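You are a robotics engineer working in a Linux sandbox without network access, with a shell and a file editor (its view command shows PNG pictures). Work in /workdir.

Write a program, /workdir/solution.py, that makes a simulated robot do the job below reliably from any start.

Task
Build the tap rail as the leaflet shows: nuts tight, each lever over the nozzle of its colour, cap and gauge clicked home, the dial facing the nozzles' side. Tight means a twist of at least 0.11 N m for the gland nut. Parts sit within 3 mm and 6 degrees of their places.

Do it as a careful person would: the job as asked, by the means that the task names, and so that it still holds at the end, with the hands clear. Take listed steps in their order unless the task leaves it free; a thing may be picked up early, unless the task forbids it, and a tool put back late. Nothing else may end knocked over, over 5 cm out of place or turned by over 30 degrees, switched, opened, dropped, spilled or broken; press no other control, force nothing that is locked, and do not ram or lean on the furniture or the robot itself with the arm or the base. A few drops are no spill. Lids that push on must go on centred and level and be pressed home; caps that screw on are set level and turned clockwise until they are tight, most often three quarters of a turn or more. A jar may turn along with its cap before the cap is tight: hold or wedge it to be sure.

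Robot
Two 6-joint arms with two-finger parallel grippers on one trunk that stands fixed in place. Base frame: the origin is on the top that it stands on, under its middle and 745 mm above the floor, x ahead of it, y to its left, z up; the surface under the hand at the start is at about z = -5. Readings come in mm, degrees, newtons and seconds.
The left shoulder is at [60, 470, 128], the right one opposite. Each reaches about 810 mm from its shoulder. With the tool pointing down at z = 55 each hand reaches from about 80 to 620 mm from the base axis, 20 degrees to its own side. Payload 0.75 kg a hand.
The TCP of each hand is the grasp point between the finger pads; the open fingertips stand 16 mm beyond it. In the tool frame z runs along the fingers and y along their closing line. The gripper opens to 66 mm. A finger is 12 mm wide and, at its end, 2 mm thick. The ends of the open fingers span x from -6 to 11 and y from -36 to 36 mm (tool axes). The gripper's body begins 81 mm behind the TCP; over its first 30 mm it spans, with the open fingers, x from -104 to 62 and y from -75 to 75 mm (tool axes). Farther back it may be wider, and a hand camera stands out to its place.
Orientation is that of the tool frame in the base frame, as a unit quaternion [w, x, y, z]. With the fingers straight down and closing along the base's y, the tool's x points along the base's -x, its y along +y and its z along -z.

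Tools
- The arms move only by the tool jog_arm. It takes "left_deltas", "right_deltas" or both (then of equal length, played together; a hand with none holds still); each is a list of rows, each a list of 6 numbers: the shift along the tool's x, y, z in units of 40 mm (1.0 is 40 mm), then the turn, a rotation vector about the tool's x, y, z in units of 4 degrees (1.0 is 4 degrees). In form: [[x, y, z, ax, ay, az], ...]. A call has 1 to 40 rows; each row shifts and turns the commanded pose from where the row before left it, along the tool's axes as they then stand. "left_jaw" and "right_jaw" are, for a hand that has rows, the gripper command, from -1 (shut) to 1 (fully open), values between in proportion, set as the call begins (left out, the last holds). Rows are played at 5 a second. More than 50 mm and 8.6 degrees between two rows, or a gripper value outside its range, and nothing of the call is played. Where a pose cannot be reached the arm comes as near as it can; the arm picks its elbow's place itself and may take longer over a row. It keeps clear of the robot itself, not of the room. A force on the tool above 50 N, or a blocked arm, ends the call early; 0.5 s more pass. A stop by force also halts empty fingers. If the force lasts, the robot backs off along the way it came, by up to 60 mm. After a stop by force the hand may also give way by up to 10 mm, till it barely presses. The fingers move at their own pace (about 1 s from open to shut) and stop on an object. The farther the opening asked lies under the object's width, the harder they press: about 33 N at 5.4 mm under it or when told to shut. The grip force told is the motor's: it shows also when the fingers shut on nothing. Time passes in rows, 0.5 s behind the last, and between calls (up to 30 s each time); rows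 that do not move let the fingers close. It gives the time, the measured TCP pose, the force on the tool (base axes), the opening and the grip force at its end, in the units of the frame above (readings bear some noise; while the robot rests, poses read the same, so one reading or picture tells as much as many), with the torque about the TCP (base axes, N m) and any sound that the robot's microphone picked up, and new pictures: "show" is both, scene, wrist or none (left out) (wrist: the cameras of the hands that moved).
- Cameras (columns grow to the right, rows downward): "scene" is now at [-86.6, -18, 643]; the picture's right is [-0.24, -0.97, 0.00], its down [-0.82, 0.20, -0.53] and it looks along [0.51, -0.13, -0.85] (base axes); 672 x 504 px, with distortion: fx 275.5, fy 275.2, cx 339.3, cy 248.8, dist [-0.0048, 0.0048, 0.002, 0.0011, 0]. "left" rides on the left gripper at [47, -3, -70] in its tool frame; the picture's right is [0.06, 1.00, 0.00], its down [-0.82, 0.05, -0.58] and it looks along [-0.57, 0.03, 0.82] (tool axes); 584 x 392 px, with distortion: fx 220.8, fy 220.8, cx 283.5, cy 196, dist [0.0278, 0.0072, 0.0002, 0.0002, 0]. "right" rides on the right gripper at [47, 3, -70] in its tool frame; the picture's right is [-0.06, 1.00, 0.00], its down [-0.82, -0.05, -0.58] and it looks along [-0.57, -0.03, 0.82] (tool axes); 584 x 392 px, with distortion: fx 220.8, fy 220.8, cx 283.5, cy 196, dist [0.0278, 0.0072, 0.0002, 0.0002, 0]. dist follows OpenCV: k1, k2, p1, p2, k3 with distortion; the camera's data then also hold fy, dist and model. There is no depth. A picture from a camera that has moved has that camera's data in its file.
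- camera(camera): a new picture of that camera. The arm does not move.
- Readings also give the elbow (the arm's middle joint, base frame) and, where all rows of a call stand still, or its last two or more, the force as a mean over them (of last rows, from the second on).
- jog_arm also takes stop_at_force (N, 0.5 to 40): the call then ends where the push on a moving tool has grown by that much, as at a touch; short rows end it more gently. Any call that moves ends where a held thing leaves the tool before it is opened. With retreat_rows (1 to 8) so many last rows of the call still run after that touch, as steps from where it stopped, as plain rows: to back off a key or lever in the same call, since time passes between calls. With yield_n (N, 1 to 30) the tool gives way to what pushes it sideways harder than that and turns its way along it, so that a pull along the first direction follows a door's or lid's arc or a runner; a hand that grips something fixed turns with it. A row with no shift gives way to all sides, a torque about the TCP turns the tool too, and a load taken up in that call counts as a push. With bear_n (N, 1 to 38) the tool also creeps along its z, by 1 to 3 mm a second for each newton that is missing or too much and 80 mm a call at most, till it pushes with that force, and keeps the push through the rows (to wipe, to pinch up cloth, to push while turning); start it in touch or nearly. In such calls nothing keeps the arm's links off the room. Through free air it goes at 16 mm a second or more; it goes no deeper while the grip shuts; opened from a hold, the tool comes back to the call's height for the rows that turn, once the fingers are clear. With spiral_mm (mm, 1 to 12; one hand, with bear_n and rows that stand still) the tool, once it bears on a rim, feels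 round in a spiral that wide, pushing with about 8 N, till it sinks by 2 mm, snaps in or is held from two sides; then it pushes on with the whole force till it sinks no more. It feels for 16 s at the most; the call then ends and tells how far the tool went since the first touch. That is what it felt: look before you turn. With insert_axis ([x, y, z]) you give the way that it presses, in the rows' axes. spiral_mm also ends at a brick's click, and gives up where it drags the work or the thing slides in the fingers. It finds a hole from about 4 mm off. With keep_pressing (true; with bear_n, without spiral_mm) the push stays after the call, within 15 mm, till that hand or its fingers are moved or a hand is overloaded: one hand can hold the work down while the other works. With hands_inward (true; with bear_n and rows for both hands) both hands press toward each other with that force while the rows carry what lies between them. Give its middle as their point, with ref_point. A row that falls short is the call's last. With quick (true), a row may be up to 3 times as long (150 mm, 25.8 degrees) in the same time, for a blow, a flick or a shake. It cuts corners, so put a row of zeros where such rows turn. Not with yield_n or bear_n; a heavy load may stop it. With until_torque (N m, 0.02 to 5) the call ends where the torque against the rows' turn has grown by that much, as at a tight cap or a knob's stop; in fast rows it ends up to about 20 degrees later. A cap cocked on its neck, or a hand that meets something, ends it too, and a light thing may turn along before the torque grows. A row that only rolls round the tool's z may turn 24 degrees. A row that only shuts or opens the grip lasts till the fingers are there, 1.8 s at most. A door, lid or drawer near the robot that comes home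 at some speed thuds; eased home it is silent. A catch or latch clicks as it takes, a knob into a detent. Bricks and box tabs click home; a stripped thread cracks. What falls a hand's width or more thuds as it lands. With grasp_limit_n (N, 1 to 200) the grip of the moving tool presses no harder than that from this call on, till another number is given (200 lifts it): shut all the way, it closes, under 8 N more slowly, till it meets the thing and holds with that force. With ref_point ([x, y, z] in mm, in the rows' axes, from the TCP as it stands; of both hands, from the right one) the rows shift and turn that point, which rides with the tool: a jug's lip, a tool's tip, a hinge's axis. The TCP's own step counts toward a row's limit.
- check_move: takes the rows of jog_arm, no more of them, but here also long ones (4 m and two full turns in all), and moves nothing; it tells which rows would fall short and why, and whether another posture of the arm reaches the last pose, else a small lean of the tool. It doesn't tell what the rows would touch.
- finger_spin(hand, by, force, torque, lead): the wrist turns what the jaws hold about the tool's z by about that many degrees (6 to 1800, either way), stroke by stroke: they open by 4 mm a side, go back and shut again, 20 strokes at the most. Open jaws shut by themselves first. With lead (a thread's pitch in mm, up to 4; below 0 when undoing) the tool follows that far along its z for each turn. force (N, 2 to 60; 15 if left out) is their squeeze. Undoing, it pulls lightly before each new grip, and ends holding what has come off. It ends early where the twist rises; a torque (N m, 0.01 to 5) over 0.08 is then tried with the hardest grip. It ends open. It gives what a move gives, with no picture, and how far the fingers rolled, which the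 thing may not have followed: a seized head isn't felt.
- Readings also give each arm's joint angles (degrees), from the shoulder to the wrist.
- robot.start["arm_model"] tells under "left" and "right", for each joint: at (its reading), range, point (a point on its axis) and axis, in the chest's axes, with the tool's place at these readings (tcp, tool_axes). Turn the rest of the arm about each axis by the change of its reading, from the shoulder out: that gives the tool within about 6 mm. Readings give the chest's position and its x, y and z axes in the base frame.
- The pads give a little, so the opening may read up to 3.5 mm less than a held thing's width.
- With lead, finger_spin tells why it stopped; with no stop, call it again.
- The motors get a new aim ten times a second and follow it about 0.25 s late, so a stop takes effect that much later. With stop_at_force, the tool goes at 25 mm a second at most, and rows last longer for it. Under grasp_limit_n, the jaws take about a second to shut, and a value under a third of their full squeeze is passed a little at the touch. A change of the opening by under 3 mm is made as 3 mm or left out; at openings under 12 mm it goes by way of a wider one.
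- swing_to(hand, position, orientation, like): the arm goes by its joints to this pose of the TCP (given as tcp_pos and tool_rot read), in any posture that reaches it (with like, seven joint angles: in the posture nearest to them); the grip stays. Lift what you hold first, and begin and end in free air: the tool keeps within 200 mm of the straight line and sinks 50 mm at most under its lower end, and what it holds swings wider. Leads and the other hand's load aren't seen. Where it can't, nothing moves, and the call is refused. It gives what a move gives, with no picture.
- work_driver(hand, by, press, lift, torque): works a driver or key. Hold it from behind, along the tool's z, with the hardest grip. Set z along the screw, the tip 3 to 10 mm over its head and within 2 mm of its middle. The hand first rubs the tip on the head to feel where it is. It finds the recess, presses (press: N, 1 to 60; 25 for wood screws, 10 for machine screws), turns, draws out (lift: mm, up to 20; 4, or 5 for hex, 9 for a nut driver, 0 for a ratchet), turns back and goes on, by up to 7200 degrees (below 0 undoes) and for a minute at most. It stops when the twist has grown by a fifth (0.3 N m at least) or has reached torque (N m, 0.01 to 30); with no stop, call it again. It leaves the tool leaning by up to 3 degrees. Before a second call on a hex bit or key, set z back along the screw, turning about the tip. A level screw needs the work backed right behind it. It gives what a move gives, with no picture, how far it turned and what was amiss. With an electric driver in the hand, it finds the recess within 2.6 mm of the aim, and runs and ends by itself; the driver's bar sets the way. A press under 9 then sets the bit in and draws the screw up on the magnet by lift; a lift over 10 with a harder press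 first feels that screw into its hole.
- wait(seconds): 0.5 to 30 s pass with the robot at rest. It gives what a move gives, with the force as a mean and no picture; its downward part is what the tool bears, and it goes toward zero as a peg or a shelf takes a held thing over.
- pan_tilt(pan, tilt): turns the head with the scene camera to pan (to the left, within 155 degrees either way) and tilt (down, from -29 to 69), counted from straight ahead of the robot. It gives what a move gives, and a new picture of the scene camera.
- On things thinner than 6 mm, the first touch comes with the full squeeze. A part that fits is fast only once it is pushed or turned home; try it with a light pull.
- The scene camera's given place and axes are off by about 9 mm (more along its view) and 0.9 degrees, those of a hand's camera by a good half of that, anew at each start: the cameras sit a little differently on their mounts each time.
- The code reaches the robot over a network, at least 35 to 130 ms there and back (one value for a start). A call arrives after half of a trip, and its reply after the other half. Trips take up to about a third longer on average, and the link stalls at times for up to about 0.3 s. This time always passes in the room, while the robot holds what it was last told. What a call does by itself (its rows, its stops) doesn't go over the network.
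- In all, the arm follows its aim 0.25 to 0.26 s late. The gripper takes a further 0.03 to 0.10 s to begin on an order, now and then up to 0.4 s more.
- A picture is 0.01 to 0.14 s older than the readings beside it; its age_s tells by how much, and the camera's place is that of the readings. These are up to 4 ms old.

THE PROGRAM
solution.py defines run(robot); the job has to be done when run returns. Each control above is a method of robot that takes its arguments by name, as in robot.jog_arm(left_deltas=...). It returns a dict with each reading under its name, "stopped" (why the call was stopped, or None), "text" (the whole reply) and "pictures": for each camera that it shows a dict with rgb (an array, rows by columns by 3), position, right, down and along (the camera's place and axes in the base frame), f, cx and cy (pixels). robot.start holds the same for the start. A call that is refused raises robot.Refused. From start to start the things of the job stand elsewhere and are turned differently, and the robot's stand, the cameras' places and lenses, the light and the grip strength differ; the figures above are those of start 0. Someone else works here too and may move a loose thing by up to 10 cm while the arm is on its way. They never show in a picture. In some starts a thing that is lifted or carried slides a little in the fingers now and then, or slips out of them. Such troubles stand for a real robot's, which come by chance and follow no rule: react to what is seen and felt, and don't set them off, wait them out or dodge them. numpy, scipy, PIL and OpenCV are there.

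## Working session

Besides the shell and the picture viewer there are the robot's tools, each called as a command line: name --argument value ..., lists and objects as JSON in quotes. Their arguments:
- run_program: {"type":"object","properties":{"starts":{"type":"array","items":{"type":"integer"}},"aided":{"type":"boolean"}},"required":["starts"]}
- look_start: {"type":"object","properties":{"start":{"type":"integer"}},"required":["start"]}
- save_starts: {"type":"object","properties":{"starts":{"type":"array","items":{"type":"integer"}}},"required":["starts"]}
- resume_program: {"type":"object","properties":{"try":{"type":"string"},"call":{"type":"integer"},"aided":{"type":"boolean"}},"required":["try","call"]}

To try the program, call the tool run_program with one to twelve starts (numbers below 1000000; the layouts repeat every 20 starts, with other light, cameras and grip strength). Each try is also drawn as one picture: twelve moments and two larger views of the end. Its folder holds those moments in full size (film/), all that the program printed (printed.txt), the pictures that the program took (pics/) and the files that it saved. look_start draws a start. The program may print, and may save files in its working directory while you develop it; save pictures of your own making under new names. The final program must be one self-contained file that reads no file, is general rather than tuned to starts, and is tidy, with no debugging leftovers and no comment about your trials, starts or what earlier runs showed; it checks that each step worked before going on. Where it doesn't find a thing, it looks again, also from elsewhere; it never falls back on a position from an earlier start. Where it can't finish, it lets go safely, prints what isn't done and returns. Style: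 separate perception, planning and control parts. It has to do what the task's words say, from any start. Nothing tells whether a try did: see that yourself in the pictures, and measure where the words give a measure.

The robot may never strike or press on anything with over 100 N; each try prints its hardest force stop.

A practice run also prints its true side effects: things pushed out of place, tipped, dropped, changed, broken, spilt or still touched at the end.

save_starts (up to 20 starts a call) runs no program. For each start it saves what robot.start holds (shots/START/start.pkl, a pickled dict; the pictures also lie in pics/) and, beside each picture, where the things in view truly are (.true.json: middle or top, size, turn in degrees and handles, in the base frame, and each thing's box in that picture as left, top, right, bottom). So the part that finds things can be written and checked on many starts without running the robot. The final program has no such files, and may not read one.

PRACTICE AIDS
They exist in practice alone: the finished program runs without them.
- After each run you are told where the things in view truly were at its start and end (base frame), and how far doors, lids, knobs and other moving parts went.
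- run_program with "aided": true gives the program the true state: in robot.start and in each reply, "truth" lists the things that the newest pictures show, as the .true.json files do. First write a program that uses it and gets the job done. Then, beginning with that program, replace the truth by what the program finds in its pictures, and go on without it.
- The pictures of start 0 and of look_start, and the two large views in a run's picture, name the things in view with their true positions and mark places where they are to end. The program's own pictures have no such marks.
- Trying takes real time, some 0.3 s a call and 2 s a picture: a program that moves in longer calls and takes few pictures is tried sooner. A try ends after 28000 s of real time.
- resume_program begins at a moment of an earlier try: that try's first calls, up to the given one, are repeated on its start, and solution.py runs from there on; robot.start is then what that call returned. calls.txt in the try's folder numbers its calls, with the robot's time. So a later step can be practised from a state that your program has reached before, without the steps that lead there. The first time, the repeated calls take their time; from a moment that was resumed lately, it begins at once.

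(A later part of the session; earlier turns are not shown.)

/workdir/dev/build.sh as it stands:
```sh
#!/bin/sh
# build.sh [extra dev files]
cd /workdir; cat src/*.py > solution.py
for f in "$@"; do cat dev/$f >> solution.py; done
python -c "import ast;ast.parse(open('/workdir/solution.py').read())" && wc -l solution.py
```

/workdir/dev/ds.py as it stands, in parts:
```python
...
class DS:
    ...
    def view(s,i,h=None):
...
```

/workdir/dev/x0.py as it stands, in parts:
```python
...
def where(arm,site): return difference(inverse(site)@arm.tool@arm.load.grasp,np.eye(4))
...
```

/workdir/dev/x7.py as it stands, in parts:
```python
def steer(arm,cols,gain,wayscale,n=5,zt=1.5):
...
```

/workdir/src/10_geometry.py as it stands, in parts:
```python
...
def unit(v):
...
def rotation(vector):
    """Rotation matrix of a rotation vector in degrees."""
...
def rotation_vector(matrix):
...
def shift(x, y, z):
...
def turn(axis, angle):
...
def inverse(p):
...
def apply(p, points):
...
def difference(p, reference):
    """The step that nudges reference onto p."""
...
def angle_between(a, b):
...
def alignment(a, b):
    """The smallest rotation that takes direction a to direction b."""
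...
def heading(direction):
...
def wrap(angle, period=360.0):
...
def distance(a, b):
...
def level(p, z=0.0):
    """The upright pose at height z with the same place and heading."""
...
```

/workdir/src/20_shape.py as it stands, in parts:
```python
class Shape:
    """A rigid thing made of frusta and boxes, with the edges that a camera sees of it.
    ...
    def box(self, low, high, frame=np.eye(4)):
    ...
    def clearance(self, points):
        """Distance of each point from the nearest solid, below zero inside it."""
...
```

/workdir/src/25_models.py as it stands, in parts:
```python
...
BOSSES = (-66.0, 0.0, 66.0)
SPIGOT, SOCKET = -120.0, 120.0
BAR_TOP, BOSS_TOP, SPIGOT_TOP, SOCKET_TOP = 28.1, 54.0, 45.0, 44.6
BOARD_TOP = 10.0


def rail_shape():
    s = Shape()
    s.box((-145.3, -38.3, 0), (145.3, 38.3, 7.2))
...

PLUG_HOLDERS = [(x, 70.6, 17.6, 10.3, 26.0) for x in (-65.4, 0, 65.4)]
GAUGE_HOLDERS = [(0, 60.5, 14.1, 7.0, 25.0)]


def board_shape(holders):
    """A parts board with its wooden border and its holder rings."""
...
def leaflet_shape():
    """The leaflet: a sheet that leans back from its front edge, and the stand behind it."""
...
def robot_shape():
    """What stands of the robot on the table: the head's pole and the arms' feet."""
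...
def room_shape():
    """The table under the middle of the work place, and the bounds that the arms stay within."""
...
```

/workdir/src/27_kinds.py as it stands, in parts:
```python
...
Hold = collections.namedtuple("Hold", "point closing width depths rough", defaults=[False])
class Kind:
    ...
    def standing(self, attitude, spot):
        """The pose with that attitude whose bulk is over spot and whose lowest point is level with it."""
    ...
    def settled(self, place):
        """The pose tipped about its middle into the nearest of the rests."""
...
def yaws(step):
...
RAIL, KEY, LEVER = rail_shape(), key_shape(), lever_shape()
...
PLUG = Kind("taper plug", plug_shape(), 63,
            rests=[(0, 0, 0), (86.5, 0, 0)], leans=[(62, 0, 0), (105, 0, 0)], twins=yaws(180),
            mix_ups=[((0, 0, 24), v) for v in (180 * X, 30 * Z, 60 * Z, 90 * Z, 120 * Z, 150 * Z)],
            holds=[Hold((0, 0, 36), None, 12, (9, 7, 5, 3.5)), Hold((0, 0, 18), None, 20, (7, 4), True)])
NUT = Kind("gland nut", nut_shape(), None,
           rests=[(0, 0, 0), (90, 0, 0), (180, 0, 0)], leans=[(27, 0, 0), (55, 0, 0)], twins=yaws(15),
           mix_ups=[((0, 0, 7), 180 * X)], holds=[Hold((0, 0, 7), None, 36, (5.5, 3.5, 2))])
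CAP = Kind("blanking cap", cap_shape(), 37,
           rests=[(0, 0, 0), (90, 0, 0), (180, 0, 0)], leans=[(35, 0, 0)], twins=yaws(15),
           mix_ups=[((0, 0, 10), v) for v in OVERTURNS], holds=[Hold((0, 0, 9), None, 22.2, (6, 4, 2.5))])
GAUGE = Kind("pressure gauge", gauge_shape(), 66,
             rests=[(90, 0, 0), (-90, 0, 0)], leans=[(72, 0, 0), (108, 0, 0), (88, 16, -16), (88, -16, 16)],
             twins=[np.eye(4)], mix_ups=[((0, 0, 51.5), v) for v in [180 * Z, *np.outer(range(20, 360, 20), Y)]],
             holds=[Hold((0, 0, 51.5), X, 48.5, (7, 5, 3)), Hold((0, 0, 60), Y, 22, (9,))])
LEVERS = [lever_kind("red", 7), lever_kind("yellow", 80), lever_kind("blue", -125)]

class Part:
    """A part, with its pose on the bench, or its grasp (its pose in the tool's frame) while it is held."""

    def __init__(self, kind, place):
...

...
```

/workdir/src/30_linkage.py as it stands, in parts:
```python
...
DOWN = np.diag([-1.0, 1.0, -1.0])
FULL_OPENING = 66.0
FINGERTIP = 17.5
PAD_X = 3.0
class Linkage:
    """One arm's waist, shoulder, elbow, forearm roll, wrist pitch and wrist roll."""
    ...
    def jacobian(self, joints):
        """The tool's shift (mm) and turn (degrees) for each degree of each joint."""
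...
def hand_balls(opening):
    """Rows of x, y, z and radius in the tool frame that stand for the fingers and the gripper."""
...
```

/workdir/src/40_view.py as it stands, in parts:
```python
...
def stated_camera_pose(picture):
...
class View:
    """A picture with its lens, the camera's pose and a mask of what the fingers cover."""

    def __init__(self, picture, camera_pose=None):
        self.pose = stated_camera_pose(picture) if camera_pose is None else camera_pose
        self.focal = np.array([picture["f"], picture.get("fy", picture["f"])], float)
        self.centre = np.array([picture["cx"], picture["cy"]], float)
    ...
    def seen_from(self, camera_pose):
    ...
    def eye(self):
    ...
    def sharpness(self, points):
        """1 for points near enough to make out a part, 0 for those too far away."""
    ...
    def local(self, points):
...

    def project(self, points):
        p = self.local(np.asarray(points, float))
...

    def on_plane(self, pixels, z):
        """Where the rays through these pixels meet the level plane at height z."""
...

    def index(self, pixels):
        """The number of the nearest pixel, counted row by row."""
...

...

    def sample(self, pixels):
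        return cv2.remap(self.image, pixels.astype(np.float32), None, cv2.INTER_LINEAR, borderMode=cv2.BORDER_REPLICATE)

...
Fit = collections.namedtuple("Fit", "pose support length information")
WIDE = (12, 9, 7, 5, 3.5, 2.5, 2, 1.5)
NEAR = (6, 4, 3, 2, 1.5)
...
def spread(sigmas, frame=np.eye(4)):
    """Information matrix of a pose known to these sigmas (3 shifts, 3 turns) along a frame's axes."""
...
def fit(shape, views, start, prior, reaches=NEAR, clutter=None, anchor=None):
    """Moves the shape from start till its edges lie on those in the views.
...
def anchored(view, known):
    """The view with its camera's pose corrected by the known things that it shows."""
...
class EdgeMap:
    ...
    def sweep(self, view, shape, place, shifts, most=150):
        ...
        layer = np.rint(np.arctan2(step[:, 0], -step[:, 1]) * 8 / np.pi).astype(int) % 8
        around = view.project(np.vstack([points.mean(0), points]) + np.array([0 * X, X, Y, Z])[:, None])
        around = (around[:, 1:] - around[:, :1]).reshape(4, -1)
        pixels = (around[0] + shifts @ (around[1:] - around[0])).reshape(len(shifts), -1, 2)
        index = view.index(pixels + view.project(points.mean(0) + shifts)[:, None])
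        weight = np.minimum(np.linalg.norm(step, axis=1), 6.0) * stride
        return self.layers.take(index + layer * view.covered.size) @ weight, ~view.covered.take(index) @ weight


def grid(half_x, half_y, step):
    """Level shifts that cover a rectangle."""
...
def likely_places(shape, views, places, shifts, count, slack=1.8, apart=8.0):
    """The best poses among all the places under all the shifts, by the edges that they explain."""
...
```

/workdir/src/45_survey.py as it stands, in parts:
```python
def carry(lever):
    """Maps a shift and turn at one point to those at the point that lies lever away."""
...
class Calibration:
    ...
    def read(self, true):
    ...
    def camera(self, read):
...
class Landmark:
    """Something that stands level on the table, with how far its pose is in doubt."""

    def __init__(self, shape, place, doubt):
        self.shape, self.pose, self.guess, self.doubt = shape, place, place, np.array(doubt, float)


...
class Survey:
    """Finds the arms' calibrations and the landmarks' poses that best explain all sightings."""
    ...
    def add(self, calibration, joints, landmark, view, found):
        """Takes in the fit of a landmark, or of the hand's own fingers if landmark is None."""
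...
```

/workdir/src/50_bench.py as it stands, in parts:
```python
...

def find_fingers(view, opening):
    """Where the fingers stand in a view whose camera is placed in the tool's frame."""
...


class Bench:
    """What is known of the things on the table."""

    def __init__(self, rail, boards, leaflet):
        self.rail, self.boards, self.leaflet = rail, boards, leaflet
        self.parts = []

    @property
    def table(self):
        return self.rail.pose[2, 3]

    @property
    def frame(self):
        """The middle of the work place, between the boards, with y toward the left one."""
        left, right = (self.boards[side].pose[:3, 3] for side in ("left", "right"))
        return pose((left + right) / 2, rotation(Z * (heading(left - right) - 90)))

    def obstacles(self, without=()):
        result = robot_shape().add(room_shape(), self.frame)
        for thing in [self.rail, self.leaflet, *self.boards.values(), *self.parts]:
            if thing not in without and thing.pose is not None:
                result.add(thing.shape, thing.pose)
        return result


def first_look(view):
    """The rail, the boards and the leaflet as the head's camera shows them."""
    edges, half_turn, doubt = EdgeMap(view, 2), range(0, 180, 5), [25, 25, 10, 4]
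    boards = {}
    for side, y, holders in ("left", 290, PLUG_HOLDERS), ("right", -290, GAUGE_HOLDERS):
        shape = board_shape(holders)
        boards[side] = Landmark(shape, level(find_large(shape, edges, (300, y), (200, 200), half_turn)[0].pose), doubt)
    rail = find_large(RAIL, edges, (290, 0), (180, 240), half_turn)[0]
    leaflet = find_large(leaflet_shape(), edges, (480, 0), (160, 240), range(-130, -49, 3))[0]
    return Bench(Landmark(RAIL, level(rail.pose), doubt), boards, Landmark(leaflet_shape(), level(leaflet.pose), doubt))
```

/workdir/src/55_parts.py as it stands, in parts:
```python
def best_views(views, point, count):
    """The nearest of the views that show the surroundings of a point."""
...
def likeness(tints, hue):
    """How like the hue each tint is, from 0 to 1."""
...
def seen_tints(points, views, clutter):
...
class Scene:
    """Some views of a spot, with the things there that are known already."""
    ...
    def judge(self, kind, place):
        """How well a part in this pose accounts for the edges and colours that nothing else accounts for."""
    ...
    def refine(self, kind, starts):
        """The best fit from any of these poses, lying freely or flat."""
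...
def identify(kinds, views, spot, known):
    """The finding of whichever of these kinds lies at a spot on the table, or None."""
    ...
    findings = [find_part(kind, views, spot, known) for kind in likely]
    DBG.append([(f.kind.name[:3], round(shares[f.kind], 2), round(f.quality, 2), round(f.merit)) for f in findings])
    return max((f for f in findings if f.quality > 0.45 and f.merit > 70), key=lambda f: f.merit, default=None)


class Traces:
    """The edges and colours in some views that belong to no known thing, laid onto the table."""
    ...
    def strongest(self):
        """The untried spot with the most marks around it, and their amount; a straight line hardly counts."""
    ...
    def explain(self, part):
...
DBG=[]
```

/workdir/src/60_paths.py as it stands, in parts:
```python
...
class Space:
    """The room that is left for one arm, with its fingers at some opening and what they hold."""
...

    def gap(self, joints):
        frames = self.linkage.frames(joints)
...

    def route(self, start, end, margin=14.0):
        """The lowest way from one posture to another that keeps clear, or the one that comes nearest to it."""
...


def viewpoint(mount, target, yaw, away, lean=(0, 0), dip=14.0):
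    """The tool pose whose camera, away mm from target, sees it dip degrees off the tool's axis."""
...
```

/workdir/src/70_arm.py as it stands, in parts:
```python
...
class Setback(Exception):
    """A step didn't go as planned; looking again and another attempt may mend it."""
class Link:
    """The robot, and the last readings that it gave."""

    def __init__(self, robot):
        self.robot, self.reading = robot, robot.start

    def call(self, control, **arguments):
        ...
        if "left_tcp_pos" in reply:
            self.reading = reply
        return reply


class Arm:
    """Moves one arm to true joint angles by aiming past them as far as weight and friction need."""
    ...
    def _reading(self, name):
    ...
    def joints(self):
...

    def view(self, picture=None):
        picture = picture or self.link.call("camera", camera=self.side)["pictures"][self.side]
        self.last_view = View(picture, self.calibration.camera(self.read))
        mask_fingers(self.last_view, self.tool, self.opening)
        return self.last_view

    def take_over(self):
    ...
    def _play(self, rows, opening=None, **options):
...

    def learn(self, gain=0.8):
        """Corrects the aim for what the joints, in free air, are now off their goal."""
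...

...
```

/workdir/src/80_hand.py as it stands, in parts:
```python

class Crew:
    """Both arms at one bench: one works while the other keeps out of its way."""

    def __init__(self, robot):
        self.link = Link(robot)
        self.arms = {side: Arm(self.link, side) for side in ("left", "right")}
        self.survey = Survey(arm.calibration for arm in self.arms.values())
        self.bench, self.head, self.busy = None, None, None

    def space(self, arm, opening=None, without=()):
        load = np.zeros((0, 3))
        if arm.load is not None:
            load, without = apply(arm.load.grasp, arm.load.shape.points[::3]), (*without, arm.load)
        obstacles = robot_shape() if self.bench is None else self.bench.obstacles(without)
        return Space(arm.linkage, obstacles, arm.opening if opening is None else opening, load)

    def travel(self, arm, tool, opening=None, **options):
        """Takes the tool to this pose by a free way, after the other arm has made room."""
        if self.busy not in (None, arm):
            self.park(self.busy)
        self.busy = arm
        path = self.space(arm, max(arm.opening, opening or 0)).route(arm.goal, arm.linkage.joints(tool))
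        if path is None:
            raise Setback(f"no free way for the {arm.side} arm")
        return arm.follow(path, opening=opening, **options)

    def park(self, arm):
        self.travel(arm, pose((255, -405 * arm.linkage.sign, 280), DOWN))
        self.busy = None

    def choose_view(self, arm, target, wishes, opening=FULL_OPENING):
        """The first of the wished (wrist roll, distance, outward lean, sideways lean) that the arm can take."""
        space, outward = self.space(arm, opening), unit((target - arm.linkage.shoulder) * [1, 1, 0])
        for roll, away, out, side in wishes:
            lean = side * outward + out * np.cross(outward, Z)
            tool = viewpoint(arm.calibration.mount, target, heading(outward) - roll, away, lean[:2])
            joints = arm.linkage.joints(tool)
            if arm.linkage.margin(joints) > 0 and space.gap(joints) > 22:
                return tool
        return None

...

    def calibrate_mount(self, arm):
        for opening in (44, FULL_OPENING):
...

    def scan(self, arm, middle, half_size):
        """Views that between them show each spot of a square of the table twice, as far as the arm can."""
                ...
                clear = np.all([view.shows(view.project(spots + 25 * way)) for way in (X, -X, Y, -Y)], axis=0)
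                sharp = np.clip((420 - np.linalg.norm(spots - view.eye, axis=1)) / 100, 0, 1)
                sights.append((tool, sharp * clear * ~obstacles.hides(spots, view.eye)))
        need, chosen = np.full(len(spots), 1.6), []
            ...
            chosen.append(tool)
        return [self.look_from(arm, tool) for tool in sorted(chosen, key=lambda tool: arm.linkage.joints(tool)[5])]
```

```bash
cd /workdir && cat dev/d2.txt | cut -c1-220 && python - <<'EOF'
p='/workdir/src/50_bench.py'; s=open(p).read()
s='''

def find_large(shape, view, middle, half_size, headings):
    """The best fit of a large thing anywhere in a rectangle of the table."""
    places = [pose(middle, rotation(Z * yaw)) for yaw in headings]
    starts = likely_places(shape, [view], places, grid(*half_size, 8), 6, slack=5.5, apart=12)
    if headings[-1] - headings[0] > 170:
        starts += [start @ turn(Z, 180) for start in starts]
    fits = [fit(shape, [view], start, spread([20, 20, 4, 1, 1, 6]), (4, 3, 2.5, 2, 1.5)) for start in starts]
    return max(fits, key=lambda found: found.support)


def find_near(shape, view, guess, reach, headings=(-3, 0, 3), clutter=None):
    """The best fit of a large thing that stands within about reach mm of guess."""
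    places = [guess @ turn(Z, yaw) for yaw in headings]
    starts = [likely_places(shape, [view], [place], grid(reach, reach, 3), 1, slack=4)[0] for place in places]
    fits = [fit(shape, [view], start, spread([8, 8, 8, 2, 2, 2]), WIDE[2:], clutter) for start in starts]
    return max(fits, key=lambda found: found.support * min(found.length, 600))


'''+s[s.index('def find_fingers'):s.index('class Bench')]+'''class Bench:
    """What is known of the things on the table."""

    def __init__(self, rail, boards, leaflet):
        self.rail, self.boards, self.leaflet = rail, boards, leaflet
        self.parts = []

    @property
    def table(self):
        return self.rail.pose[2, 3]

    @property
    def frame(self):
        """The middle of the work place, between the boards, with y toward the left one."""
        left, right = (self.boards[side].pose[:3, 3] for side in ("left", "right"))
        return level(pose((left + right) / 2, rotation(Z * (heading(left - right) - 90))), self.table)

    def obstacles(self, without=None):
        result = robot_shape().add(room_shape(), self.frame)
        for thing in [self.rail, self.leaflet, *self.boards.values(), *self.parts]:
            if thing is not without:
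                result.add(thing.shape, thing.pose)
        return result

    def seated_on(self, landmark):
        return [part for part in self.parts if part.seat is not None and part.seat.base is landmark]

    def move(self, landmark, place):
        """Takes a landmark, with the parts that are seated on it, to be at another place."""
        step = level(place, self.table) @ inverse(landmark.pose)
        for thing in [landmark, *self.seated_on(landmark)]:
            thing.pose = step @ thing.pose

    def missing(self):
        return KIT - collections.Counter(part.kind for part in self.parts)

    def hiding_places(self):
        """Spots where a part hardly stands out against what is behind it: in the holders and on the rail."""
        spots = [apply(self.boards[side].pose, (x, y, 0)) for side in HOLDERS for x, y, *_ in HOLDERS[side]]
        return spots + list(apply(self.rail.pose, [(x, y, 0) for x in range(-125, 126, 50) for y in (-22, 22)]))


def first_look(view):
    """The rail, the boards and the leaflet as the head's camera shows them, or None if it doesn't."""
    half_turn, landmarks = range(0, 180, 5), []
    for shape, middle, half_size, headings in [(RAIL, (290, 0, 0), (180, 240), half_turn),
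                                               (board_shape(HOLDERS["left"]), (300, 290, 0), (200, 200), half_turn),
                                               (board_shape(HOLDERS["right"]), (300, -290, 0), (200, 200), half_turn),
                                               (leaflet_shape(), (480, 0, 0), (160, 240), range(-130, -49, 3))]:
        found = find_large(shape, view, middle, half_size, headings)
        if found.support < 0.3:
            return None
        landmarks.append(Landmark(shape, level(found.pose)))
    rail, left, right, leaflet = landmarks
    return Bench(rail, {"left": left, "right": right}, leaflet)
'''
open(p,'w').write(s)

p='/workdir/src/45_survey.py'; s=open(p).read()
s=s.replace('''    """Something that stands level on the table, with how far its pose is in doubt."""

    def __init__(self, shape, place, doubt):
        self.shape, self.pose, self.guess, self.doubt = shape, place, place, np.array(doubt, float)
''','''    """Something large that stands level on the table."""

    DOUBT = np.array([25.0, 25.0, 10.0, 4.0])

    def __init__(self, shape, place):
        self.shape, self.pose, self.guess = shape, place, place
''').replace("m.doubt","m.DOUBT")
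open(p,'w').write(s)

p='/workdir/src/25_models.py'; s=open(p).read()
s=s.replace('''PLUG_HOLDERS = [(x, 70.6, 17.6, 10.3, 26.0) for x in (-65.4, 0, 65.4)]
GAUGE_HOLDERS = [(0, 60.5, 14.1, 7.0, 25.0)]


''','')
s=s.replace('''BOARD_TOP = 10.0
''','''BOARD_TOP = 10.0

# The holder rings on each parts board: x, y, outer and inner radius, and top.
HOLDERS = {"left": [(x, 70.6, 17.6, 10.3, 26.0) for x in (-65.4, 0, 65.4)], "right": [(0, 60.5, 14.1, 7.0, 25.0)]}
''')
open(p,'w').write(s)

p='/workdir/src/40_view.py'; s=open(p).read()
s=s.replace('''        around = view.project(np.vstack([points.mean(0), points]) + np.array([0 * X, X, Y, Z])[:, None])
        around = (around[:, 1:] - around[:, :1]).reshape(4, -1)
        pixels = (around[0] + shifts @ (around[1:] - around[0])).reshape(len(shifts), -1, 2)
        index = view.index(pixels + view.project(points.mean(0) + shifts)[:, None])
''','''        x, y, z = (view.local(points).T.astype(np.float32)[:, None]
                   + (shifts @ view.pose[:3, :3]).T.astype(np.float32)[..., None])
        index = view.index(*view.through_lens(x, y, z))
''')
a=s.index('    def project('); b=s.index('    def on_plane')
s=s[:a]+'''    def through_lens(self, x, y, z):
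        """The column and row at which a point in the camera's frame appears."""
        depth = np.maximum(z, 0.4 * np.maximum(np.abs(x), np.abs(y)) + 1e-3)
        x, y = x / depth, y / depth
        (k1, k2, p1, p2, k3), (fx, fy), (cx, cy) = self.distortion.tolist(), self.focal.tolist(), self.centre.tolist()
        r = x * x + y * y
        gain = np.maximum(1 + r * (k1 + r * (k2 + r * k3)), 0.6) + 2 * (p1 * y + p2 * x)
        return (x * gain + p2 * r) * fx + cx, (y * gain + p1 * r) * fy + cy

    def project(self, points):
        return np.array(self.through_lens(*self.local(points).T)).T

'''+s[b:]
a=s.index('    def index('); b=s.index('    def sample')
s=s[:a]+'''    def index(self, columns, rows):
        """The number of the nearest pixel, counted row by row."""
        width, height = self.size.tolist()
        return (rows + 0.5).clip(0, height - 1).astype(np.int32) * width + (columns + 0.5).clip(0, width - 1).astype(np.int32)

    def shows(self, pixels):
        return ~self.covered.take(self.index(*pixels.T))

'''+s[b:]
open(p,'w').write(s)

p='/workdir/src/27_kinds.py'; s=open(p).read()
s=s[:s.index('\n\nclass Part')]+'''KIT = collections.Counter([PLUG, NUT] * len(BOSSES) + LEVERS + [CAP, GAUGE])


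class Part:
    """A part and its pose. While it is held it has a hold, and a grasp: its pose in the tool's frame."""

    def __init__(self, kind, place):
        self.kind, self.shape, self.pose = kind, kind.shape, place
        self.grasp, self.hold, self.seat = None, None, None
        self.fast, self.failures = False, 0

    @property
    def middle(self):
        return apply(self.pose, self.kind.core).mean(0)


class Seat:
    """A place on a landmark that takes a part from above.

    A part that is more than its play off the middle is stopped at the height rim; else it sinks to home.
    """

    def __init__(self, kind, base, x, y, rim, home, play):
        self.kind, self.base, self.x, self.y, self.rim, self.home, self.play = kind, base, x, y, rim, home, play

    def pose(self, yaw=0.0):
        return self.base.pose @ shift(self.x, self.y, self.home) @ turn(Z, yaw)

    def error(self, part):
        """The shift and turn by which a part, or the nearest of its twins, is off the seat."""
        errors = [difference(inverse(self.pose()) @ part.pose @ twin, np.eye(4)) for twin in self.kind.twins]
        return min(errors, key=lambda error: np.linalg.norm(error[3:]))
'''
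s=s.replace("Hold((0, 0, 18), None, 20, (7, 4), True)])","Hold((0, 0, 18), None, 20, (7, 4), True),\n                   Hold((0, 0, 27.5), Z, 55, (4, 2), True)])")
open(p,'w').write(s)

p='/workdir/src/60_paths.py'; s=open(p).read()
a=s.index('    def gap('); b=s.index('    def route')
s=s[:a]+'''    def gaps(self, joints):
        frames = self.linkage.frames(joints)
        hand = apply(frames[-1] @ shift(0, 0, self.linkage.HAND), self.balls[:, :3])
        forearm = apply(frames[3], np.outer([130, 190, 250], Z))
        elbow = apply(frames[1], (0, 0, 300))
        return self.obstacles.clearance(np.vstack([hand, forearm, elbow])) - np.r_[self.balls[:, 3], 35, 35, 40, 25]

    def gap(self, joints):
        return float(self.gaps(joints).min())

'''+s[b:]
open(p,'w').write(s)
EOF
cat > src/65_grips.py <<'EOF'


STANDOFF, LIFT, HOVER = 70.0, 60.0, 16.0

# A grip has the tool's poses in the part's frame at the depths that are possible, the best first.
Grip = collections.namedtuple("Grip", "hold tools")
Move = collections.namedtuple("Move", "side hold tool opening target seat cost")


def pinch(point, closing, approach, depth):
    """The tool's pose whose fingertips reach by depth beyond a point."""
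    axes = np.c_[np.cross(closing, approach), closing, approach]
    return pose(point + axes @ (-PAD_X, 0, depth - FINGERTIP), axes)


def grips_from_above(shape, holds, up):
    """The grips in which the fingers meet the part only at the hold; up is in the part's frame."""
    result = []
    for hold in holds:
        balls = hand_balls(hold.width + 1)
        closings, spins = [X], [turn(Z, heading(up) + angle) for angle in range(0, 360, 15)]
        if hold.closing is not None:
            closings, spins = [hold.closing, -hold.closing], [np.eye(4)]
        for closing, angle in itertools.product(closings, range(0, 360, 5)):
            approach = rotation(closing * angle) @ np.roll(closing, 1)
            tools = [pinch(hold.point, closing, approach, depth) for depth in hold.depths]
            tools = [tool for tool in tools if (shape.clearance(apply(tool, balls[:, :3])) - balls[:, 3]).min() > -1]
            result += [Grip(hold, spin @ np.array(tools)) for spin in spins
                       if tools and up @ spin[:3, :3] @ approach < -0.5 and abs(up @ spin[:3, :3] @ closing) < 0.65]
    return result


class Planner:
    """Chooses the arm and the grip that take a part to a pose, by way of other places if need be."""

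    def __init__(self, kind, bench, obstacles):
        self.kind, self.bench, self.obstacles = kind, bench, obstacles
        self.linkages = {side: Linkage(side) for side in obstacles}
        self.spaces, self.squeezes = {}, {}

    def strain(self, side, tools, rise):
        """The cost of each pose, endless where the arm can't reach it, or back off or rise from it."""
        linkage = self.linkages[side]
        poses = tools, tools @ shift(0, 0, -STANDOFF), shift(0, 0, rise) @ tools
        margin = np.min([linkage.margin(linkage.joints(each)) for each in poses], axis=0)
        tilt = np.degrees(np.arccos(np.clip(-tools[..., 2, 2], -1, 1)))
        cost = ((10 - margin).clip(0) / 6) ** 2 + (tilt / 25) ** 2 + (4 * tools[..., 2, 1]) ** 2
        return np.where(margin > 0.5, cost, np.inf)

    def squeeze(self, side, tool, opening):
        """The cost of the hand's nearness to other things on its way in to a pose, endless if it touches."""
        key = side, opening, np.rint(tool * [40, 40, 40, 2]).astype(int).tobytes()
        if key not in self.squeezes:
            if key[:2] not in self.spaces:
                self.spaces[key[:2]] = Space(self.linkages[side], self.obstacles[side], opening)
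            space, cost = self.spaces[key[:2]], 0.0
            for back in 0, 8, 22, 45, STANDOFF:
                gaps = space.gaps(space.linkage.joints(tool @ shift(0, 0, -back)))
                cost += np.inf if gaps.min() < 0.7 else ((4 - gaps).clip(0) ** 2).sum() / 80
                if cost == np.inf:
                    break
            self.squeezes[key] = cost
        return self.squeezes[key]

    def entry(self, side, tool, hold):
        """The cost and the opening with which the fingers best come down around a hold."""
        for extra, penalty in (16, 0), (8, 1.5):
            opening = min(hold.width + extra, FULL_OPENING)
            cost = self.squeeze(side, tool, opening) + penalty
            if cost < np.inf:
                break
        return cost, opening

    def move(self, place, targets, holds, seat=None, extras=0.0, most_roll=360.0):
        """The best move from place to any of the targets, each of which has its extra cost, or None."""
        grips = grips_from_above(self.kind.shape, holds, place[2, :3])
        if not grips or not len(targets):
            return None
        tools, costs = np.array([grip.tools[0] for grip in grips]), []
        starts, ends = place @ tools, np.array(targets)[:, None] @ tools
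        rise = LIFT if seat is None else seat.rim + HOVER - seat.home
        for side, linkage in self.linkages.items():
            roll = np.abs(linkage.joints(ends)[..., 5] - linkage.joints(starts)[:, 5])
            costs.append(self.strain(side, starts, LIFT) + 1.5 * self.strain(side, ends, rise)
                         + np.where(roll < most_roll, roll / 600, np.inf)
                         + [2.0 * grip.hold.rough for grip in grips] + np.reshape(extras, (-1, 1)))
        costs, moves = np.array(costs), []
        for index in zip(*np.unravel_index(np.argsort(costs, axis=None)[:20000], costs.shape)):
            if len(moves) == 60 or costs[index] >= min((move.cost for move in moves), default=np.inf):
                break
            side, target, grip = list(self.linkages)[index[0]], targets[index[1]], grips[index[2]]
            for rank, tool in enumerate(grip.tools):
                cost, opening = self.entry(side, place @ tool, grip.hold)
                if cost < np.inf:
                    cost += self.squeeze(side, shift(0, 0, 1) @ target @ tool, grip.hold.width + 10)
                if cost < np.inf:
                    moves.append(Move(side, grip.hold, tool, opening, target, seat, costs[index] + cost + 1.2 * rank))
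                    break
        return min(moves, key=lambda move: move.cost, default=None)

    def best_target(self, side, part, targets, rise, extras=0.0):
        """The target that the arm best reaches with the part as it holds it, or None."""
        tools = np.array(targets) @ inverse(part.grasp)
        costs = self.strain(side, tools, rise) + extras
        for k in np.argsort(costs):
            if costs[k] < np.inf and self.squeeze(side, shift(0, 0, 5) @ tools[k], part.hold.width + 10) < np.inf:
                return targets[k]
        return None

    def free_spots(self, near):
        """Some level spots with room around them: those that both arms reach best, and those nearest to a point."""
        floor = apply(self.bench.frame, grid(240, 440, 20))
        spots = np.vstack([floor, floor + BOARD_TOP * Z])
        obstacles = next(iter(self.obstacles.values()))
        for offset in grid(42, 42, 14):
            if np.linalg.norm(offset) < self.kind.radius + 8:
                spots = spots[obstacles.clearance(spots + offset - 2 * Z) < 0]
            spots = spots[obstacles.clearance(spots + offset + 7 * Z) > 6.5]
        spots = spots[obstacles.clearance(spots + 170 * Z) > 85]
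        reach = np.max([np.linalg.norm(spots - linkage.shoulder, axis=1) for linkage in self.linkages.values()], axis=0)
        chosen = []
        for order, count in (reach, 7), (np.linalg.norm(spots - near, axis=1), 10):
            for spot in spots[np.argsort(order)]:
                if len(chosen) < count and all(distance(spot, other) > 55 for other in chosen):
                    chosen.append(spot)
        return chosen

    def stages(self, near):
        """Groups of poses in which the part can be left for a while, each with its seat if it needs one."""
        if self.kind is GAUGE:
            x, y, _, _, top = HOLDERS["right"][0]
            holder = Seat(GAUGE, self.bench.boards["right"], x, y, top, BOARD_TOP, 1.0)
            yield [holder.pose(yaw) for yaw in range(0, 360, 10)], holder
        spots = self.free_spots(near)
        for rest in self.kind.rests:
            yield [self.kind.standing(yaw @ rest @ twin, spot) for spot in spots for yaw in yaws(30)
                   for twin in self.kind.twins[:1 if self.kind.round else 2]], None

    def first_move(self, place, targets, seat, extras):
        """The first of the moves that bring the part into its seat, or None."""
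        best = self._chain(place, (targets, seat, extras), 0)
        for stops, limit in (1, 14), (2, np.inf):
            if best is None or best.cost > limit:
                moves = best, self._chain(place, (targets, seat, extras), stops)
                best = min(filter(None, moves), key=lambda move: move.cost, default=None)
        return best

    def _chain(self, place, goal, stops):
        """The first move of a way with so many stops, with the cost of the whole way."""
        targets, seat, extras = goal
        if not stops:
            return self.move(place, targets, [hold for hold in self.kind.holds if not hold.rough], seat, extras)
        shoulder = min((linkage.shoulder for linkage in self.linkages.values()),
                       key=lambda point: distance(point, targets[0][:3, 3]))
        for stages, holder in self.stages(place[:3, 3]):
            for _ in range(3):
                far = [(max(distance(stage[:2, 3], shoulder[:2]) - 500, 0) / 50) ** 2 for stage in stages]
                move = self.move(place, stages, self.kind.holds, holder, far)
                if move is None:
                    break
                onward = self._chain(move.target, goal, stops - 1)
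                if onward is not None:
                    return move._replace(cost=0.5 * move.cost + onward.cost + 3)
                stages = [stage for stage in stages if np.abs(difference(stage, move.target)).max() > 50]
        return None
EOF
```

```text
== 0_start4 52s n=11 197 174 147 105 27x 23x 210 103 92 61 60 59 27 q [((0.64), 244), ((0.72), 196)]
  TILT blue tap lever 0 19
== 0_start1 57s n=11 164 140 119 104 48x 42x 135 89 65 64 58 47 31 14x 13x q [((0.64), 169), ((0.72), 311)]
  TILT blanking cap 0 5
== 0_start6 59s n=11 194 121 111 94 23x 18x 128 115 110 106 80 56 43 18x 16x q [((0.56), 255), ((0.68), 166)]
== _start10 64s n=11 218 152 89 74 14x 10x 111 111 96 72 62 55 49 14x 9x q [((0.67), 151), ((0.67), 239)]
```

```bash
cd /workdir && python - <<'EOF'
p='/workdir/src/70_arm.py'; s=open(p).read()
s=s.replace('''    """The robot, and the last readings that it gave."""

    def __init__(self, robot):
        self.robot, self.reading = robot, robot.start
''','''    """The robot, the last readings that it gave, and the number of clicks that it has heard."""

    def __init__(self, robot):
        self.robot, self.reading, self.clicks = robot, robot.start, 0
''').replace('''            self.reading = reply
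''','''            self.reading = reply
        self.clicks += any(sound in str(reply.get("heard")) for sound in ("snap", "click"))
''')
s=s.replace('''    def view(self, picture=None):
        picture = picture or self.link.call("camera", camera=self.side)["pictures"][self.side]
        self.last_view = View(picture, self.calibration.camera(self.read))
''','''    @property
    def twist(self):
        """The torque against a clockwise turn, seen from above."""
        return float(self._reading("wrist_torque")[2])

    def view(self, reply=None):
        """The view of the hand's camera in the last reply, or a new one."""
        reply = reply or self.link.call("camera", camera=self.side)
        self.last_view = View(reply["pictures"][self.side], self.calibration.camera(self.read), self.read)
''')
a=s.index('    def learn('); 
s=s[:a]+'''    def steer(self, tolerance, point=FINGERTIP * Z, tries=4):
        """Works a point of the tool up to where it should be, mostly by the wrist, which sticks least."""
        goal = self.linkage.tool(self.goal) @ pose(point)
        slope = carry(goal[:3, :3] @ point) @ self.linkage.jacobian(self.goal)
        for _ in range(tries):
            error = difference(goal, self.tool @ pose(point))
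            rows, joints = ([0, 1, 5], [3, 4, 5]) if abs(error[2]) < 1.6 else ([0, 1, 2, 5], [1, 3, 4, 5])
            if len(rows) == 3 and np.linalg.norm(error[:2]) < tolerance:
                break
            step = np.linalg.pinv(slope[np.ix_(rows, joints)], 0.02) @ error[rows].clip(-4, 4)
            self.trim[joints] += 0.7 * step.clip(-1.5, 1.5)
            self.way[joints] = np.clip(self.way[joints] + step / 0.15, -1, 1)
            self.follow([self.goal], self.SLOW)

    def relax(self):
        """Aims at the posture that the arm has, so that it presses on nothing."""
        self.goal, self.way, self.trim, self.push = self.joints, np.zeros(6), np.zeros(6), np.zeros(6)
        return self.follow([self.goal])

    def grip(self, opening, **options):
        rows = 2 + math.ceil(abs(self.opening - opening) / 16)
        return self._play([[0.0] * 6] * rows, opening, **options)
'''
open(p,'w').write(s)
p='/workdir/src/40_view.py'; s=open(p).read()
s=s.replace('''    """A picture with its lens, the camera's pose and a mask of what the fingers cover."""

    def __init__(self, picture, camera_pose=None):
        self.pose = stated_camera_pose(picture) if camera_pose is None else camera_pose
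''','''    """A picture with its lens, the camera's pose, the arm's read joints and a mask of what the fingers cover."""

    def __init__(self, picture, camera_pose=None, joints=None):
        self.pose, self.joints = stated_camera_pose(picture) if camera_pose is None else camera_pose, joints
''')
open(p,'w').write(s)
p='/workdir/src/55_parts.py'; s=open(p).read()
s=s.replace('''    DBG.append([(f.kind.name[:3], round(shares[f.kind], 2), round(f.quality, 2), round(f.merit)) for f in findings])
''','''    dbg("identify", spot, [(f.kind.name[:3], f.quality, round(f.merit)) for f in findings])
''').replace("DBG=[]\n",'''

def refind(part, view, known, tipping):
    """The finding of a part that should still be about where it was; tipping is how far it may have tipped."""
    scene, prior = Scene([view], known, part.middle), spread([5, 5, 1, tipping, tipping, 20])
    prior = carry(part.middle - part.pose[:3, 3]).T @ prior @ carry(part.middle - part.pose[:3, 3])
    starts = [pose(3 * way) @ part.pose for way in (0 * X, X, -X, Y, -Y)]
    if part.kind is PLUG:
        starts += [part.pose @ turn(Z, angle) for angle in (-60, -30, 30, 60, 90)]
    fits = [fit(part.shape, [view], start, prior, NEAR, scene.solids) for start in starts]
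    return max((scene.judge(part.kind, found.pose) for found in fits), key=lambda finding: finding.merit)


def squared_up(grasp, hold):
    """The grasp after the closing pads have centred the part and turned it square to them."""
    closing = grasp[1, :3]
    wanted = unit(closing * [1, 1, 0]) if hold.closing is None else hold.closing * np.sign(closing @ hold.closing)
    grasp = grasp @ pose(hold.point, alignment(wanted, closing)) @ pose(np.negative(hold.point))
    return shift(0, -apply(grasp, hold.point)[1], 0) @ grasp


def find_in_hand(part, view):
    """The finding of a held part in a view whose camera is placed in the tool's frame."""
    point = apply(part.grasp, part.hold.point)
    scene, lever = Scene([view], Shape(), point), carry(point - part.grasp[:3, 3])
    doubt = np.diag([2.0, 0.4, 2.0, 0.6, 4.0, 0.6]) ** 2
    if part.hold.closing is None:
        doubt[3:, 3:] += 8.0 ** 2 * np.outer(part.grasp[:3, 2], part.grasp[:3, 2])
    prior, best = lever.T @ np.linalg.inv(doubt) @ lever, None
    for steps, enough in ([(0, 0, 0)], 0.7), (itertools.product((-4, 0, 4), (-4, 0, 4), (-12, 0, 12)), 0):
        for x, z, pitch in steps:
            start = pose(point + (x, 0, z), rotation(Y * pitch)) @ pose(-point) @ part.grasp
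            found = scene.judge(part.kind, fit(part.shape, [view], start, prior, WIDE[1:]).pose)
            if best is None or found.merit > 1.15 * best.merit + 10:
                best = found
        if best.quality > enough:
            break
    return best


def nozzle_colours(views, rail):
    """The kinds of lever that go with the coloured collars of the nozzles, from the spigot's end on."""
    known = Shape().add(RAIL, rail.pose)
    collar = [(8.1 * math.cos(angle), -18, 19.5 + 8.1 * math.sin(angle)) for angle in np.linspace(0.3, 2.84, 9)]
    tints = [seen_tints(apply(rail.pose @ shift(x, 0, 0), collar), views, known) for x in BOSSES]
    dbg("colours", [[likeness(t, kind.hue).mean() for kind in LEVERS] for t in tints])
    return max(itertools.permutations(LEVERS),
               key=lambda kinds: sum(likeness(seen, kind.hue).mean() for seen, kind in zip(tints, kinds)))
''')
open(p,'w').write(s)
EOF
git init -q . 2>/dev/null; mv src/80_hand.py src/80_crew.py; python - <<'EOF'
p='/workdir/src/80_crew.py'; s=open(p).read()
a=s.index('    def calibrate_mount'); b=s.index('    def scan(')
scan=s[b:]
head='''

class Crew:
    """Both arms at one bench: one works while the other keeps out of its way."""

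    def __init__(self, robot):
        self.link = Link(robot)
        self.arms = {side: Arm(self.link, side) for side in ("left", "right")}
        self.bench, self.busy = None, None

    @staticmethod
    def parking(sign):
        return pose((255, -405 * sign, 280), DOWN)

    def nearest_arms(self, point):
        return sorted(self.arms.values(), key=lambda arm: distance(arm.linkage.shoulder, point))

    def obstacles(self, arm, without=None):
        """What the arm must keep clear of: the things on the bench and the other arm's parked hand."""
        obstacles = robot_shape() if self.bench is None else self.bench.obstacles(without)
        obstacles.box((-130, -85, -260), (70, 85, 20), self.parking(-arm.linkage.sign))
        return obstacles

    def space(self, arm, opening):
        load = np.zeros((0, 3)) if arm.load is None else apply(arm.load.grasp, arm.load.shape.points[::3])
        return Space(arm.linkage, self.obstacles(arm, arm.load), opening, load)

    def planner(self, part):
        return Planner(part.kind, self.bench, {side: self.obstacles(arm, part) for side, arm in self.arms.items()})

    def travel(self, arm, tool, opening=None, **options):
        """Takes the tool to this pose by a free way, after the other arm has made room."""
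        if self.busy not in (None, arm):
            self.park(self.busy)
        self.busy, arm.trim = arm, np.zeros(6)
        path = self.space(arm, max(arm.opening, opening or 0)).route(arm.goal, arm.linkage.joints(tool))
        if path is None:
            raise Setback(f"no free way for the {arm.side} arm")
        return arm.follow(path, opening=opening, **options)

    def park(self, arm):
        self.travel(arm, self.parking(arm.linkage.sign))
        self.busy = None

    def look_from(self, arm, tool, opening=None):
        return arm.view(self.travel(arm, tool, opening, rest=1, show="wrist"))


class Lookout:
    """Moves the cameras about to calibrate the arms and to find the things on the bench."""

    def __init__(self, crew):
        self.crew, self.survey = crew, Survey(arm.calibration for arm in crew.arms.values())

    @property
    def bench(self):
        return self.crew.bench

    def choose_view(self, arm, target, wishes):
        """The first of the wished (wrist roll, distance, outward lean, sideways lean) that the arm can take."""
        space, outward = self.crew.space(arm, FULL_OPENING), unit((target - arm.linkage.shoulder) * [1, 1, 0])
        for roll, away, out, side in wishes:
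            lean = side * outward + out * np.cross(outward, Z)
            tool = viewpoint(arm.calibration.mount, target, heading(outward) - roll, away, lean[:2])
            joints = arm.linkage.joints(tool)
            if arm.linkage.margin(joints) > 0 and space.gap(joints) > 22:
                return tool
        return None

    def look_with_head(self):
        for pan, tilt in (0, 58), (10, 52), (-10, 52), (0, 64):
            reply = self.crew.link.call("pan_tilt", pan=pan, tilt=tilt)
            self.crew.bench = first_look(View(reply["pictures"]["scene"]))
            if self.bench is not None:
                return
        raise Setback("the rail and the parts boards are not in view")

    def calibrate_mount(self, arm):
        for opening in (44, FULL_OPENING):
            view = View(arm.grip(opening, show="wrist")["pictures"][arm.side], arm.calibration.mount)
            found = find_fingers(view, arm.opening)
            if found.support > 0.7:
                self.survey.add(arm.calibration, None, None, view, found)

    def sight(self, arm, landmark, view, reach, headings=(-3, 0, 3)):
        """Fits a landmark in a view and lets the survey learn from it."""
        view = view.seen_from(arm.calibration.camera(view.joints))
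        found = find_near(landmark.shape, view, landmark.pose, reach, headings)
        if found.support < 0.55 or found.length < 500:
            return False
        if landmark not in self.survey.landmarks:
            landmark.pose = landmark.guess = level(found.pose, self.bench.table)
        self.survey.add(arm.calibration, view.joints, landmark, view, found)
        return True

    def calibrate(self, arm):
        """Views of the rail from many postures, which show how the joints' readings are off."""
        rail, views = self.bench.rail, []
        self.calibrate_mount(arm)
        postures = [(90, 240, 0, 0), (150, 190, 10, 18), (40, 190, 25, 0), (0, 180, 8, -18),
                    (-50, 170, 0, 0), (-100, 200, 25, 12), (-150, 170, 5, -8), (-80, 150, 0, 0)]
        for roll, away, out, side in postures:
            wishes = [(roll, away + farther, out + more, side) for more in range(0, 41, 5) for farther in (0, 30)]
            tool = self.choose_view(arm, apply(rail.pose, (0, 0, BAR_TOP)), wishes)
            if tool is not None:
                view = self.crew.look_from(arm, tool, FULL_OPENING)
                headings = (-3, 0, 3) if rail in self.survey.landmarks else (-4, 0, 4, 176, 180, 184)
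                if self.sight(arm, rail, view, 12 if len(views) >= 3 else 42, headings):
                    views.append(view)
        dbg("calibrated", arm.side, len(views), arm.calibration.values)
        if len(views) < 4:
            raise Setback(f"the {arm.side} hand's camera doesn't find the rail")
        return views

'''
scan=scan.replace("self.look_from(arm, tool) for tool in sorted(chosen, key=lambda tool: arm.linkage.joints(tool)[5])]","self.crew.look_from(arm, tool, FULL_OPENING) for tool in chosen]").replace("        return [self.crew","        chosen.sort(key=lambda tool: arm.linkage.joints(tool)[5])\n        return [self.crew")
scan=scan.replace('''                sharp = np.clip((420 - np.linalg.norm(spots - view.eye, axis=1)) / 100, 0, 1)
''','').replace("sharp * clear","view.sharpness(spots) * clear")
tail='''
    def survey_board(self, arm):
        """Finds the arm's parts board and the leaflet exactly, and the parts on and around the board."""
        board, leaflet = self.bench.boards[arm.side], self.bench.leaflet
        views = self.scan(arm, apply(board.pose, BOARD_TOP * Z), 200)
        prior, guess = spread([15, 15, 0.1, 0.1, 0.1, 3]), level(board.pose, self.bench.table)
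        starts = [likely_places(board.shape, views, [guess @ yaw], grid(24, 24, 4), 1, slack=4)[0] for yaw in yaws(90)]
        fits = [fit(board.shape, views, start, prior, WIDE[2:]) for start in starts]
        self.bench.move(board, max(fits, key=lambda found: found.support).pose)
        seen = sum(self.sight(arm, board, view, 6, [0]) for view in views)
        views = [view.seen_from(arm.calibration.camera(view.joints)) for view in views]
        found = fit(leaflet.shape, views, level(leaflet.pose, self.bench.table), prior, (20, 16) + WIDE)
        self.bench.move(leaflet, found.pose)
        dbg("board", arm.side, [found.support for found in fits], seen, "of", len(views), "leaflet", found.support)
        self.gather(views)

    def examine(self, spot, views):
        """Takes a close look at a spot, and notes the part that is there, if any."""
        known = self.bench.obstacles()
        arms = self.crew.nearest_arms(spot)
        for arm in sorted(arms, key=lambda arm: arm is not self.crew.busy or distance(arm.linkage.shoulder, spot) > 540):
            roll = np.clip(arm.goal[5], -100, 100)
            wishes = [(roll + other, away, out, 0) for away in (155, 185, 215) for out in (0, 15, -15, 30)
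                      for other in (0, 40, -40, 80, -80, 180)]
            tool = self.choose_view(arm, spot + 25 * Z, wishes)
            if tool is not None:
                views = views + [anchored(self.crew.look_from(arm, tool, FULL_OPENING), known)]
                break
        found = identify(list(KIT), views, spot, known)
        if found is None:
            return None
        self.bench.parts.append(Part(found.kind, found.pose))
        dbg_part("found", self.bench.parts[-1], views[-1], found)
        return self.bench.parts[-1]

    def gather(self, views):
        """Forgets the loose parts that the views show to be gone, and examines whatever else they show."""
        known = self.bench.obstacles()
        views = [anchored(view, known) for view in views]
        for part in [part for part in self.bench.parts if part.seat is None]:
            near = [view for view in best_views(views, part.middle, 3) if view.sharpness(part.middle[None]) > 0.9]
            if len(near) > 1:
                found = Scene(near, self.bench.obstacles(part), part.middle).refine(part.kind, [part.pose])
                if found.quality < 0.3:
                    dbg("gone", part.kind.name, found.quality)
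                    self.bench.parts.remove(part)
        traces, failures = Traces(views, self.bench), 0
        while failures < 2:
            spot, amount = traces.strongest()
            if amount < (12 if self.bench.missing() else 45):
                break
            part = self.examine(spot, views)
            if part is None:
                failures += amount < 45
            else:
                traces.explain(part)

    def search(self, kind, last_seen):
        """Looks for a part: where it was last seen, then around the boards and the rail, then everywhere."""
        middles = [apply(board.pose, (0, 0, 0)) for board in self.bench.boards.values()]
        areas = [] if last_seen is None else [(last_seen, 130), (last_seen, 240)]
        areas[1:1] = [(spot, 0) for spot in self.bench.hiding_places()]
        areas += [(middle, 280) for middle in [*middles, self.bench.rail.pose[:3, 3]]]
        views = []
        for middle, half_size in areas:
            spot = np.r_[middle[:2], self.bench.table]
            if half_size:
                views = self.scan(self.crew.nearest_arms(spot)[0], spot + BOARD_TOP * Z, half_size)
                self.gather(views)
            else:
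                self.examine(spot, views)
            if kind not in self.bench.missing():
                return
        raise Setback(f"no {kind.name} is to be found")
'''
open(p,'w').write(head+scan+tail)
EOF
cat > src/85_hands.py <<'EOF'


class Handler:
    """Picks parts up, carries them, and sets, turns and presses them into place."""

    HOPS = [(0, 0)] * 2 + [(radius * math.cos(angle), radius * math.sin(angle))
                           for radius, count in ((1.0, 6), (1.9, 8)) for angle in np.arange(count) * 2 * np.pi / count]

    def __init__(self, crew):
        self.crew, self.bench, self.last_seen = crew, crew.bench, {}

    def lose(self, part, how):
        """Forgets where a part is, so that it will be looked for."""
        self.bench.parts.remove(part)
        self.last_seen[part.kind] = part.middle
        raise Setback(f"the {part.kind.name} {how}")

    def locate(self, part, view, tipping=None):
        """Corrects a part's pose by a close view. Returns its pose as the arm that took the view reckons it."""
        known = self.bench.obstacles(part)
        if part.seat is None:
            true_view = anchored(view, known)
        else:
            true_view = view.seen_from(inverse(self.sight_base(part.seat.base, view)) @ view.pose)
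        flat = angle_between(part.pose[2, :3], part.kind.settled(part.pose)[2, :3]) < 2
        found = refind(part, true_view, known, tipping or (0.5 if flat else 5))
        dbg_part("locate", part, true_view, found)
        if found.quality < 0.42:
            self.lose(part, "is no longer where it was")
        part.pose = found.pose
        return view.pose @ inverse(true_view.pose) @ part.pose

    def sight_base(self, base, view, held=None):
        """Finds the rail or a board in a close view. Returns the map from the bench to the arm's reckoning."""
        shape = Shape().add(base.shape)
        for part in self.bench.seated_on(base):
            shape.add(part.shape, inverse(base.pose) @ part.pose, edges=part.kind is NUT and part.fast)
        found = fit(shape, [view], base.pose, spread([2, 2, 2, 0.4, 0.4, 0.5]), NEAR, held)
        if found.support < 0.55:
            found = max(found, find_near(shape, view, base.pose, 15, clutter=held), key=lambda other: other.support)
        dbg_fit("base", shape, view, found, base.pose)
        if found.support < 0.45:
            raise Setback("the rail or a board is no longer where it was")
        self.bench.move(base, found.pose)
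        return found.pose @ inverse(base.pose)

    def reach(self, part, move):
        """Brings the open fingers around a part, looking on the way in."""
        arm = self.crew.arms[move.side]
        view = self.crew.look_from(arm, part.pose @ move.tool @ shift(0, 0, -STANDOFF), move.opening)
        tool = part.pose @ move.tool
        for back in 24, 8:
            before, seen = part.pose, self.locate(part, view)
            spin = turn(Z, -rotation_vector(inverse(before) @ part.pose)[2] * part.kind.round)
            grip = spin @ inverse(before) @ tool
            tool = part.pose @ grip
            if angle_between(before[:3, 2], part.pose[:3, 2]) > 9:
                raise Setback(f"the {part.kind.name} lies otherwise than it seemed")
            reply = arm.slide(seen @ grip @ shift(0, 0, -back), rest=1, show="wrist" if back == 24 else "none")
            view = arm.view(reply) if back == 24 else None
        arm.steer(1.0, tries=2)
        arm.slide(seen @ grip, 7)
        arm.steer(0.7, tries=3)
        dbg_arm("reached", arm)
        return arm, seen

    def grasp(self, part, move):
        arm, seen = self.reach(part, move)
        arm.grip(0)
        dbg_arm("gripped", arm)
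        if not -5 < arm.opening - move.hold.width < 3:
            self.withdraw(arm, move.opening)
            self.lose(part, "didn't come between the fingers as planned")
        part.hold, part.grasp, arm.load = move.hold, squared_up(inverse(arm.tool) @ seen, move.hold), part
        return arm, seen

    def withdraw(self, arm, opening, **options):
        """Opens the fingers and draws them back the way they came."""
        arm.relax()
        arm.grip(min(opening, FULL_OPENING))
        if arm.load is not None:
            arm.load.pose, arm.load.grasp, arm.load = arm.tool @ arm.load.grasp, None, None
        return arm.slide(arm.linkage.tool(arm.goal) @ shift(0, 0, -STANDOFF), rest=1, **options)

    def check_load(self, arm, view):
        """Finds how the part now sits in the fingers."""
        part = arm.load
        found = find_in_hand(part, view.seen_from(arm.calibration.mount))
        dbg_part("in hand", part, view.seen_from(arm.calibration.mount), found)
        part.grasp, part.pose = found.pose, arm.tool @ found.pose
        self.check_grip(arm)
        if found.quality < 0.3:
            raise Setback(f"the {part.kind.name} has shifted in the fingers")

    def check_grip(self, arm):
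        if arm.load is not None and arm.opening < 3:
            part, arm.load = arm.load, None
            part.pose = arm.tool @ part.grasp
            self.lose(part, "slipped out of the fingers")

    def pick(self, part, move):
        arm, _ = self.grasp(part, move)
        part.seat = None
        self.check_load(arm, arm.view(arm.slide(shift(0, 0, LIFT) @ arm.linkage.tool(arm.goal), rest=1, show="wrist")))
        return arm

    def lower(self, arm, target, start, free=np.inf, tolerance=0.0):
        """Lowers the load from start mm over a pose till it is there or stopped; tells how far over it that is."""
        for wanted in np.arange(start - 3.5, -8, -3.5):
            arm.slide(shift(0, 0, wanted) @ target @ inverse(arm.load.grasp), 6)
            height = (arm.tool @ arm.load.grasp - target)[2, 3]
            dbg_step(arm, target, wanted)
            if height < 1.2 or height > wanted + 6:
                break
            if min(height, wanted) > free:
                arm.steer(tolerance, arm.load.grasp[:3, 3], 2)
        return height

    def put(self, arm, target):
        """Sets the load down on the table or a board."""
        part = arm.load
        view = self.crew.look_from(arm, shift(0, 0, LIFT) @ target @ inverse(part.grasp))
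        self.check_load(arm, view)
        reckoned = view.pose @ inverse(anchored(view, self.bench.obstacles(part)).pose) @ target
        arm.slide(shift(0, 0, 7) @ reckoned @ inverse(part.grasp))
        self.lower(arm, reckoned, 7)
        reply = self.withdraw(arm, part.hold.width + 12, show="wrist")
        part.pose = target
        self.locate(part, arm.view(reply))

    def take_aim(self, arm, seat, yaw, view):
        """The seat's pose as the arm reckons it, from a view of the load over it."""
        self.check_load(arm, view)
        return self.sight_base(seat.base, view, Shape().add(arm.load.shape, arm.load.pose)) @ seat.pose(yaw)

    def insert(self, arm, seat, yaw):
        """Lowers the load into a seat, trying all round it if it meets the rim. Returns the seat's reckoned pose."""
        part, depth = arm.load, seat.rim - seat.home
        view = self.crew.look_from(arm, shift(0, 0, depth + HOVER) @ seat.pose(yaw) @ inverse(part.grasp))
        target = self.take_aim(arm, seat, yaw, view)
        for attempt, hop in enumerate(self.HOPS):
            offset = shift(*np.multiply(hop, seat.play), depth + 4)
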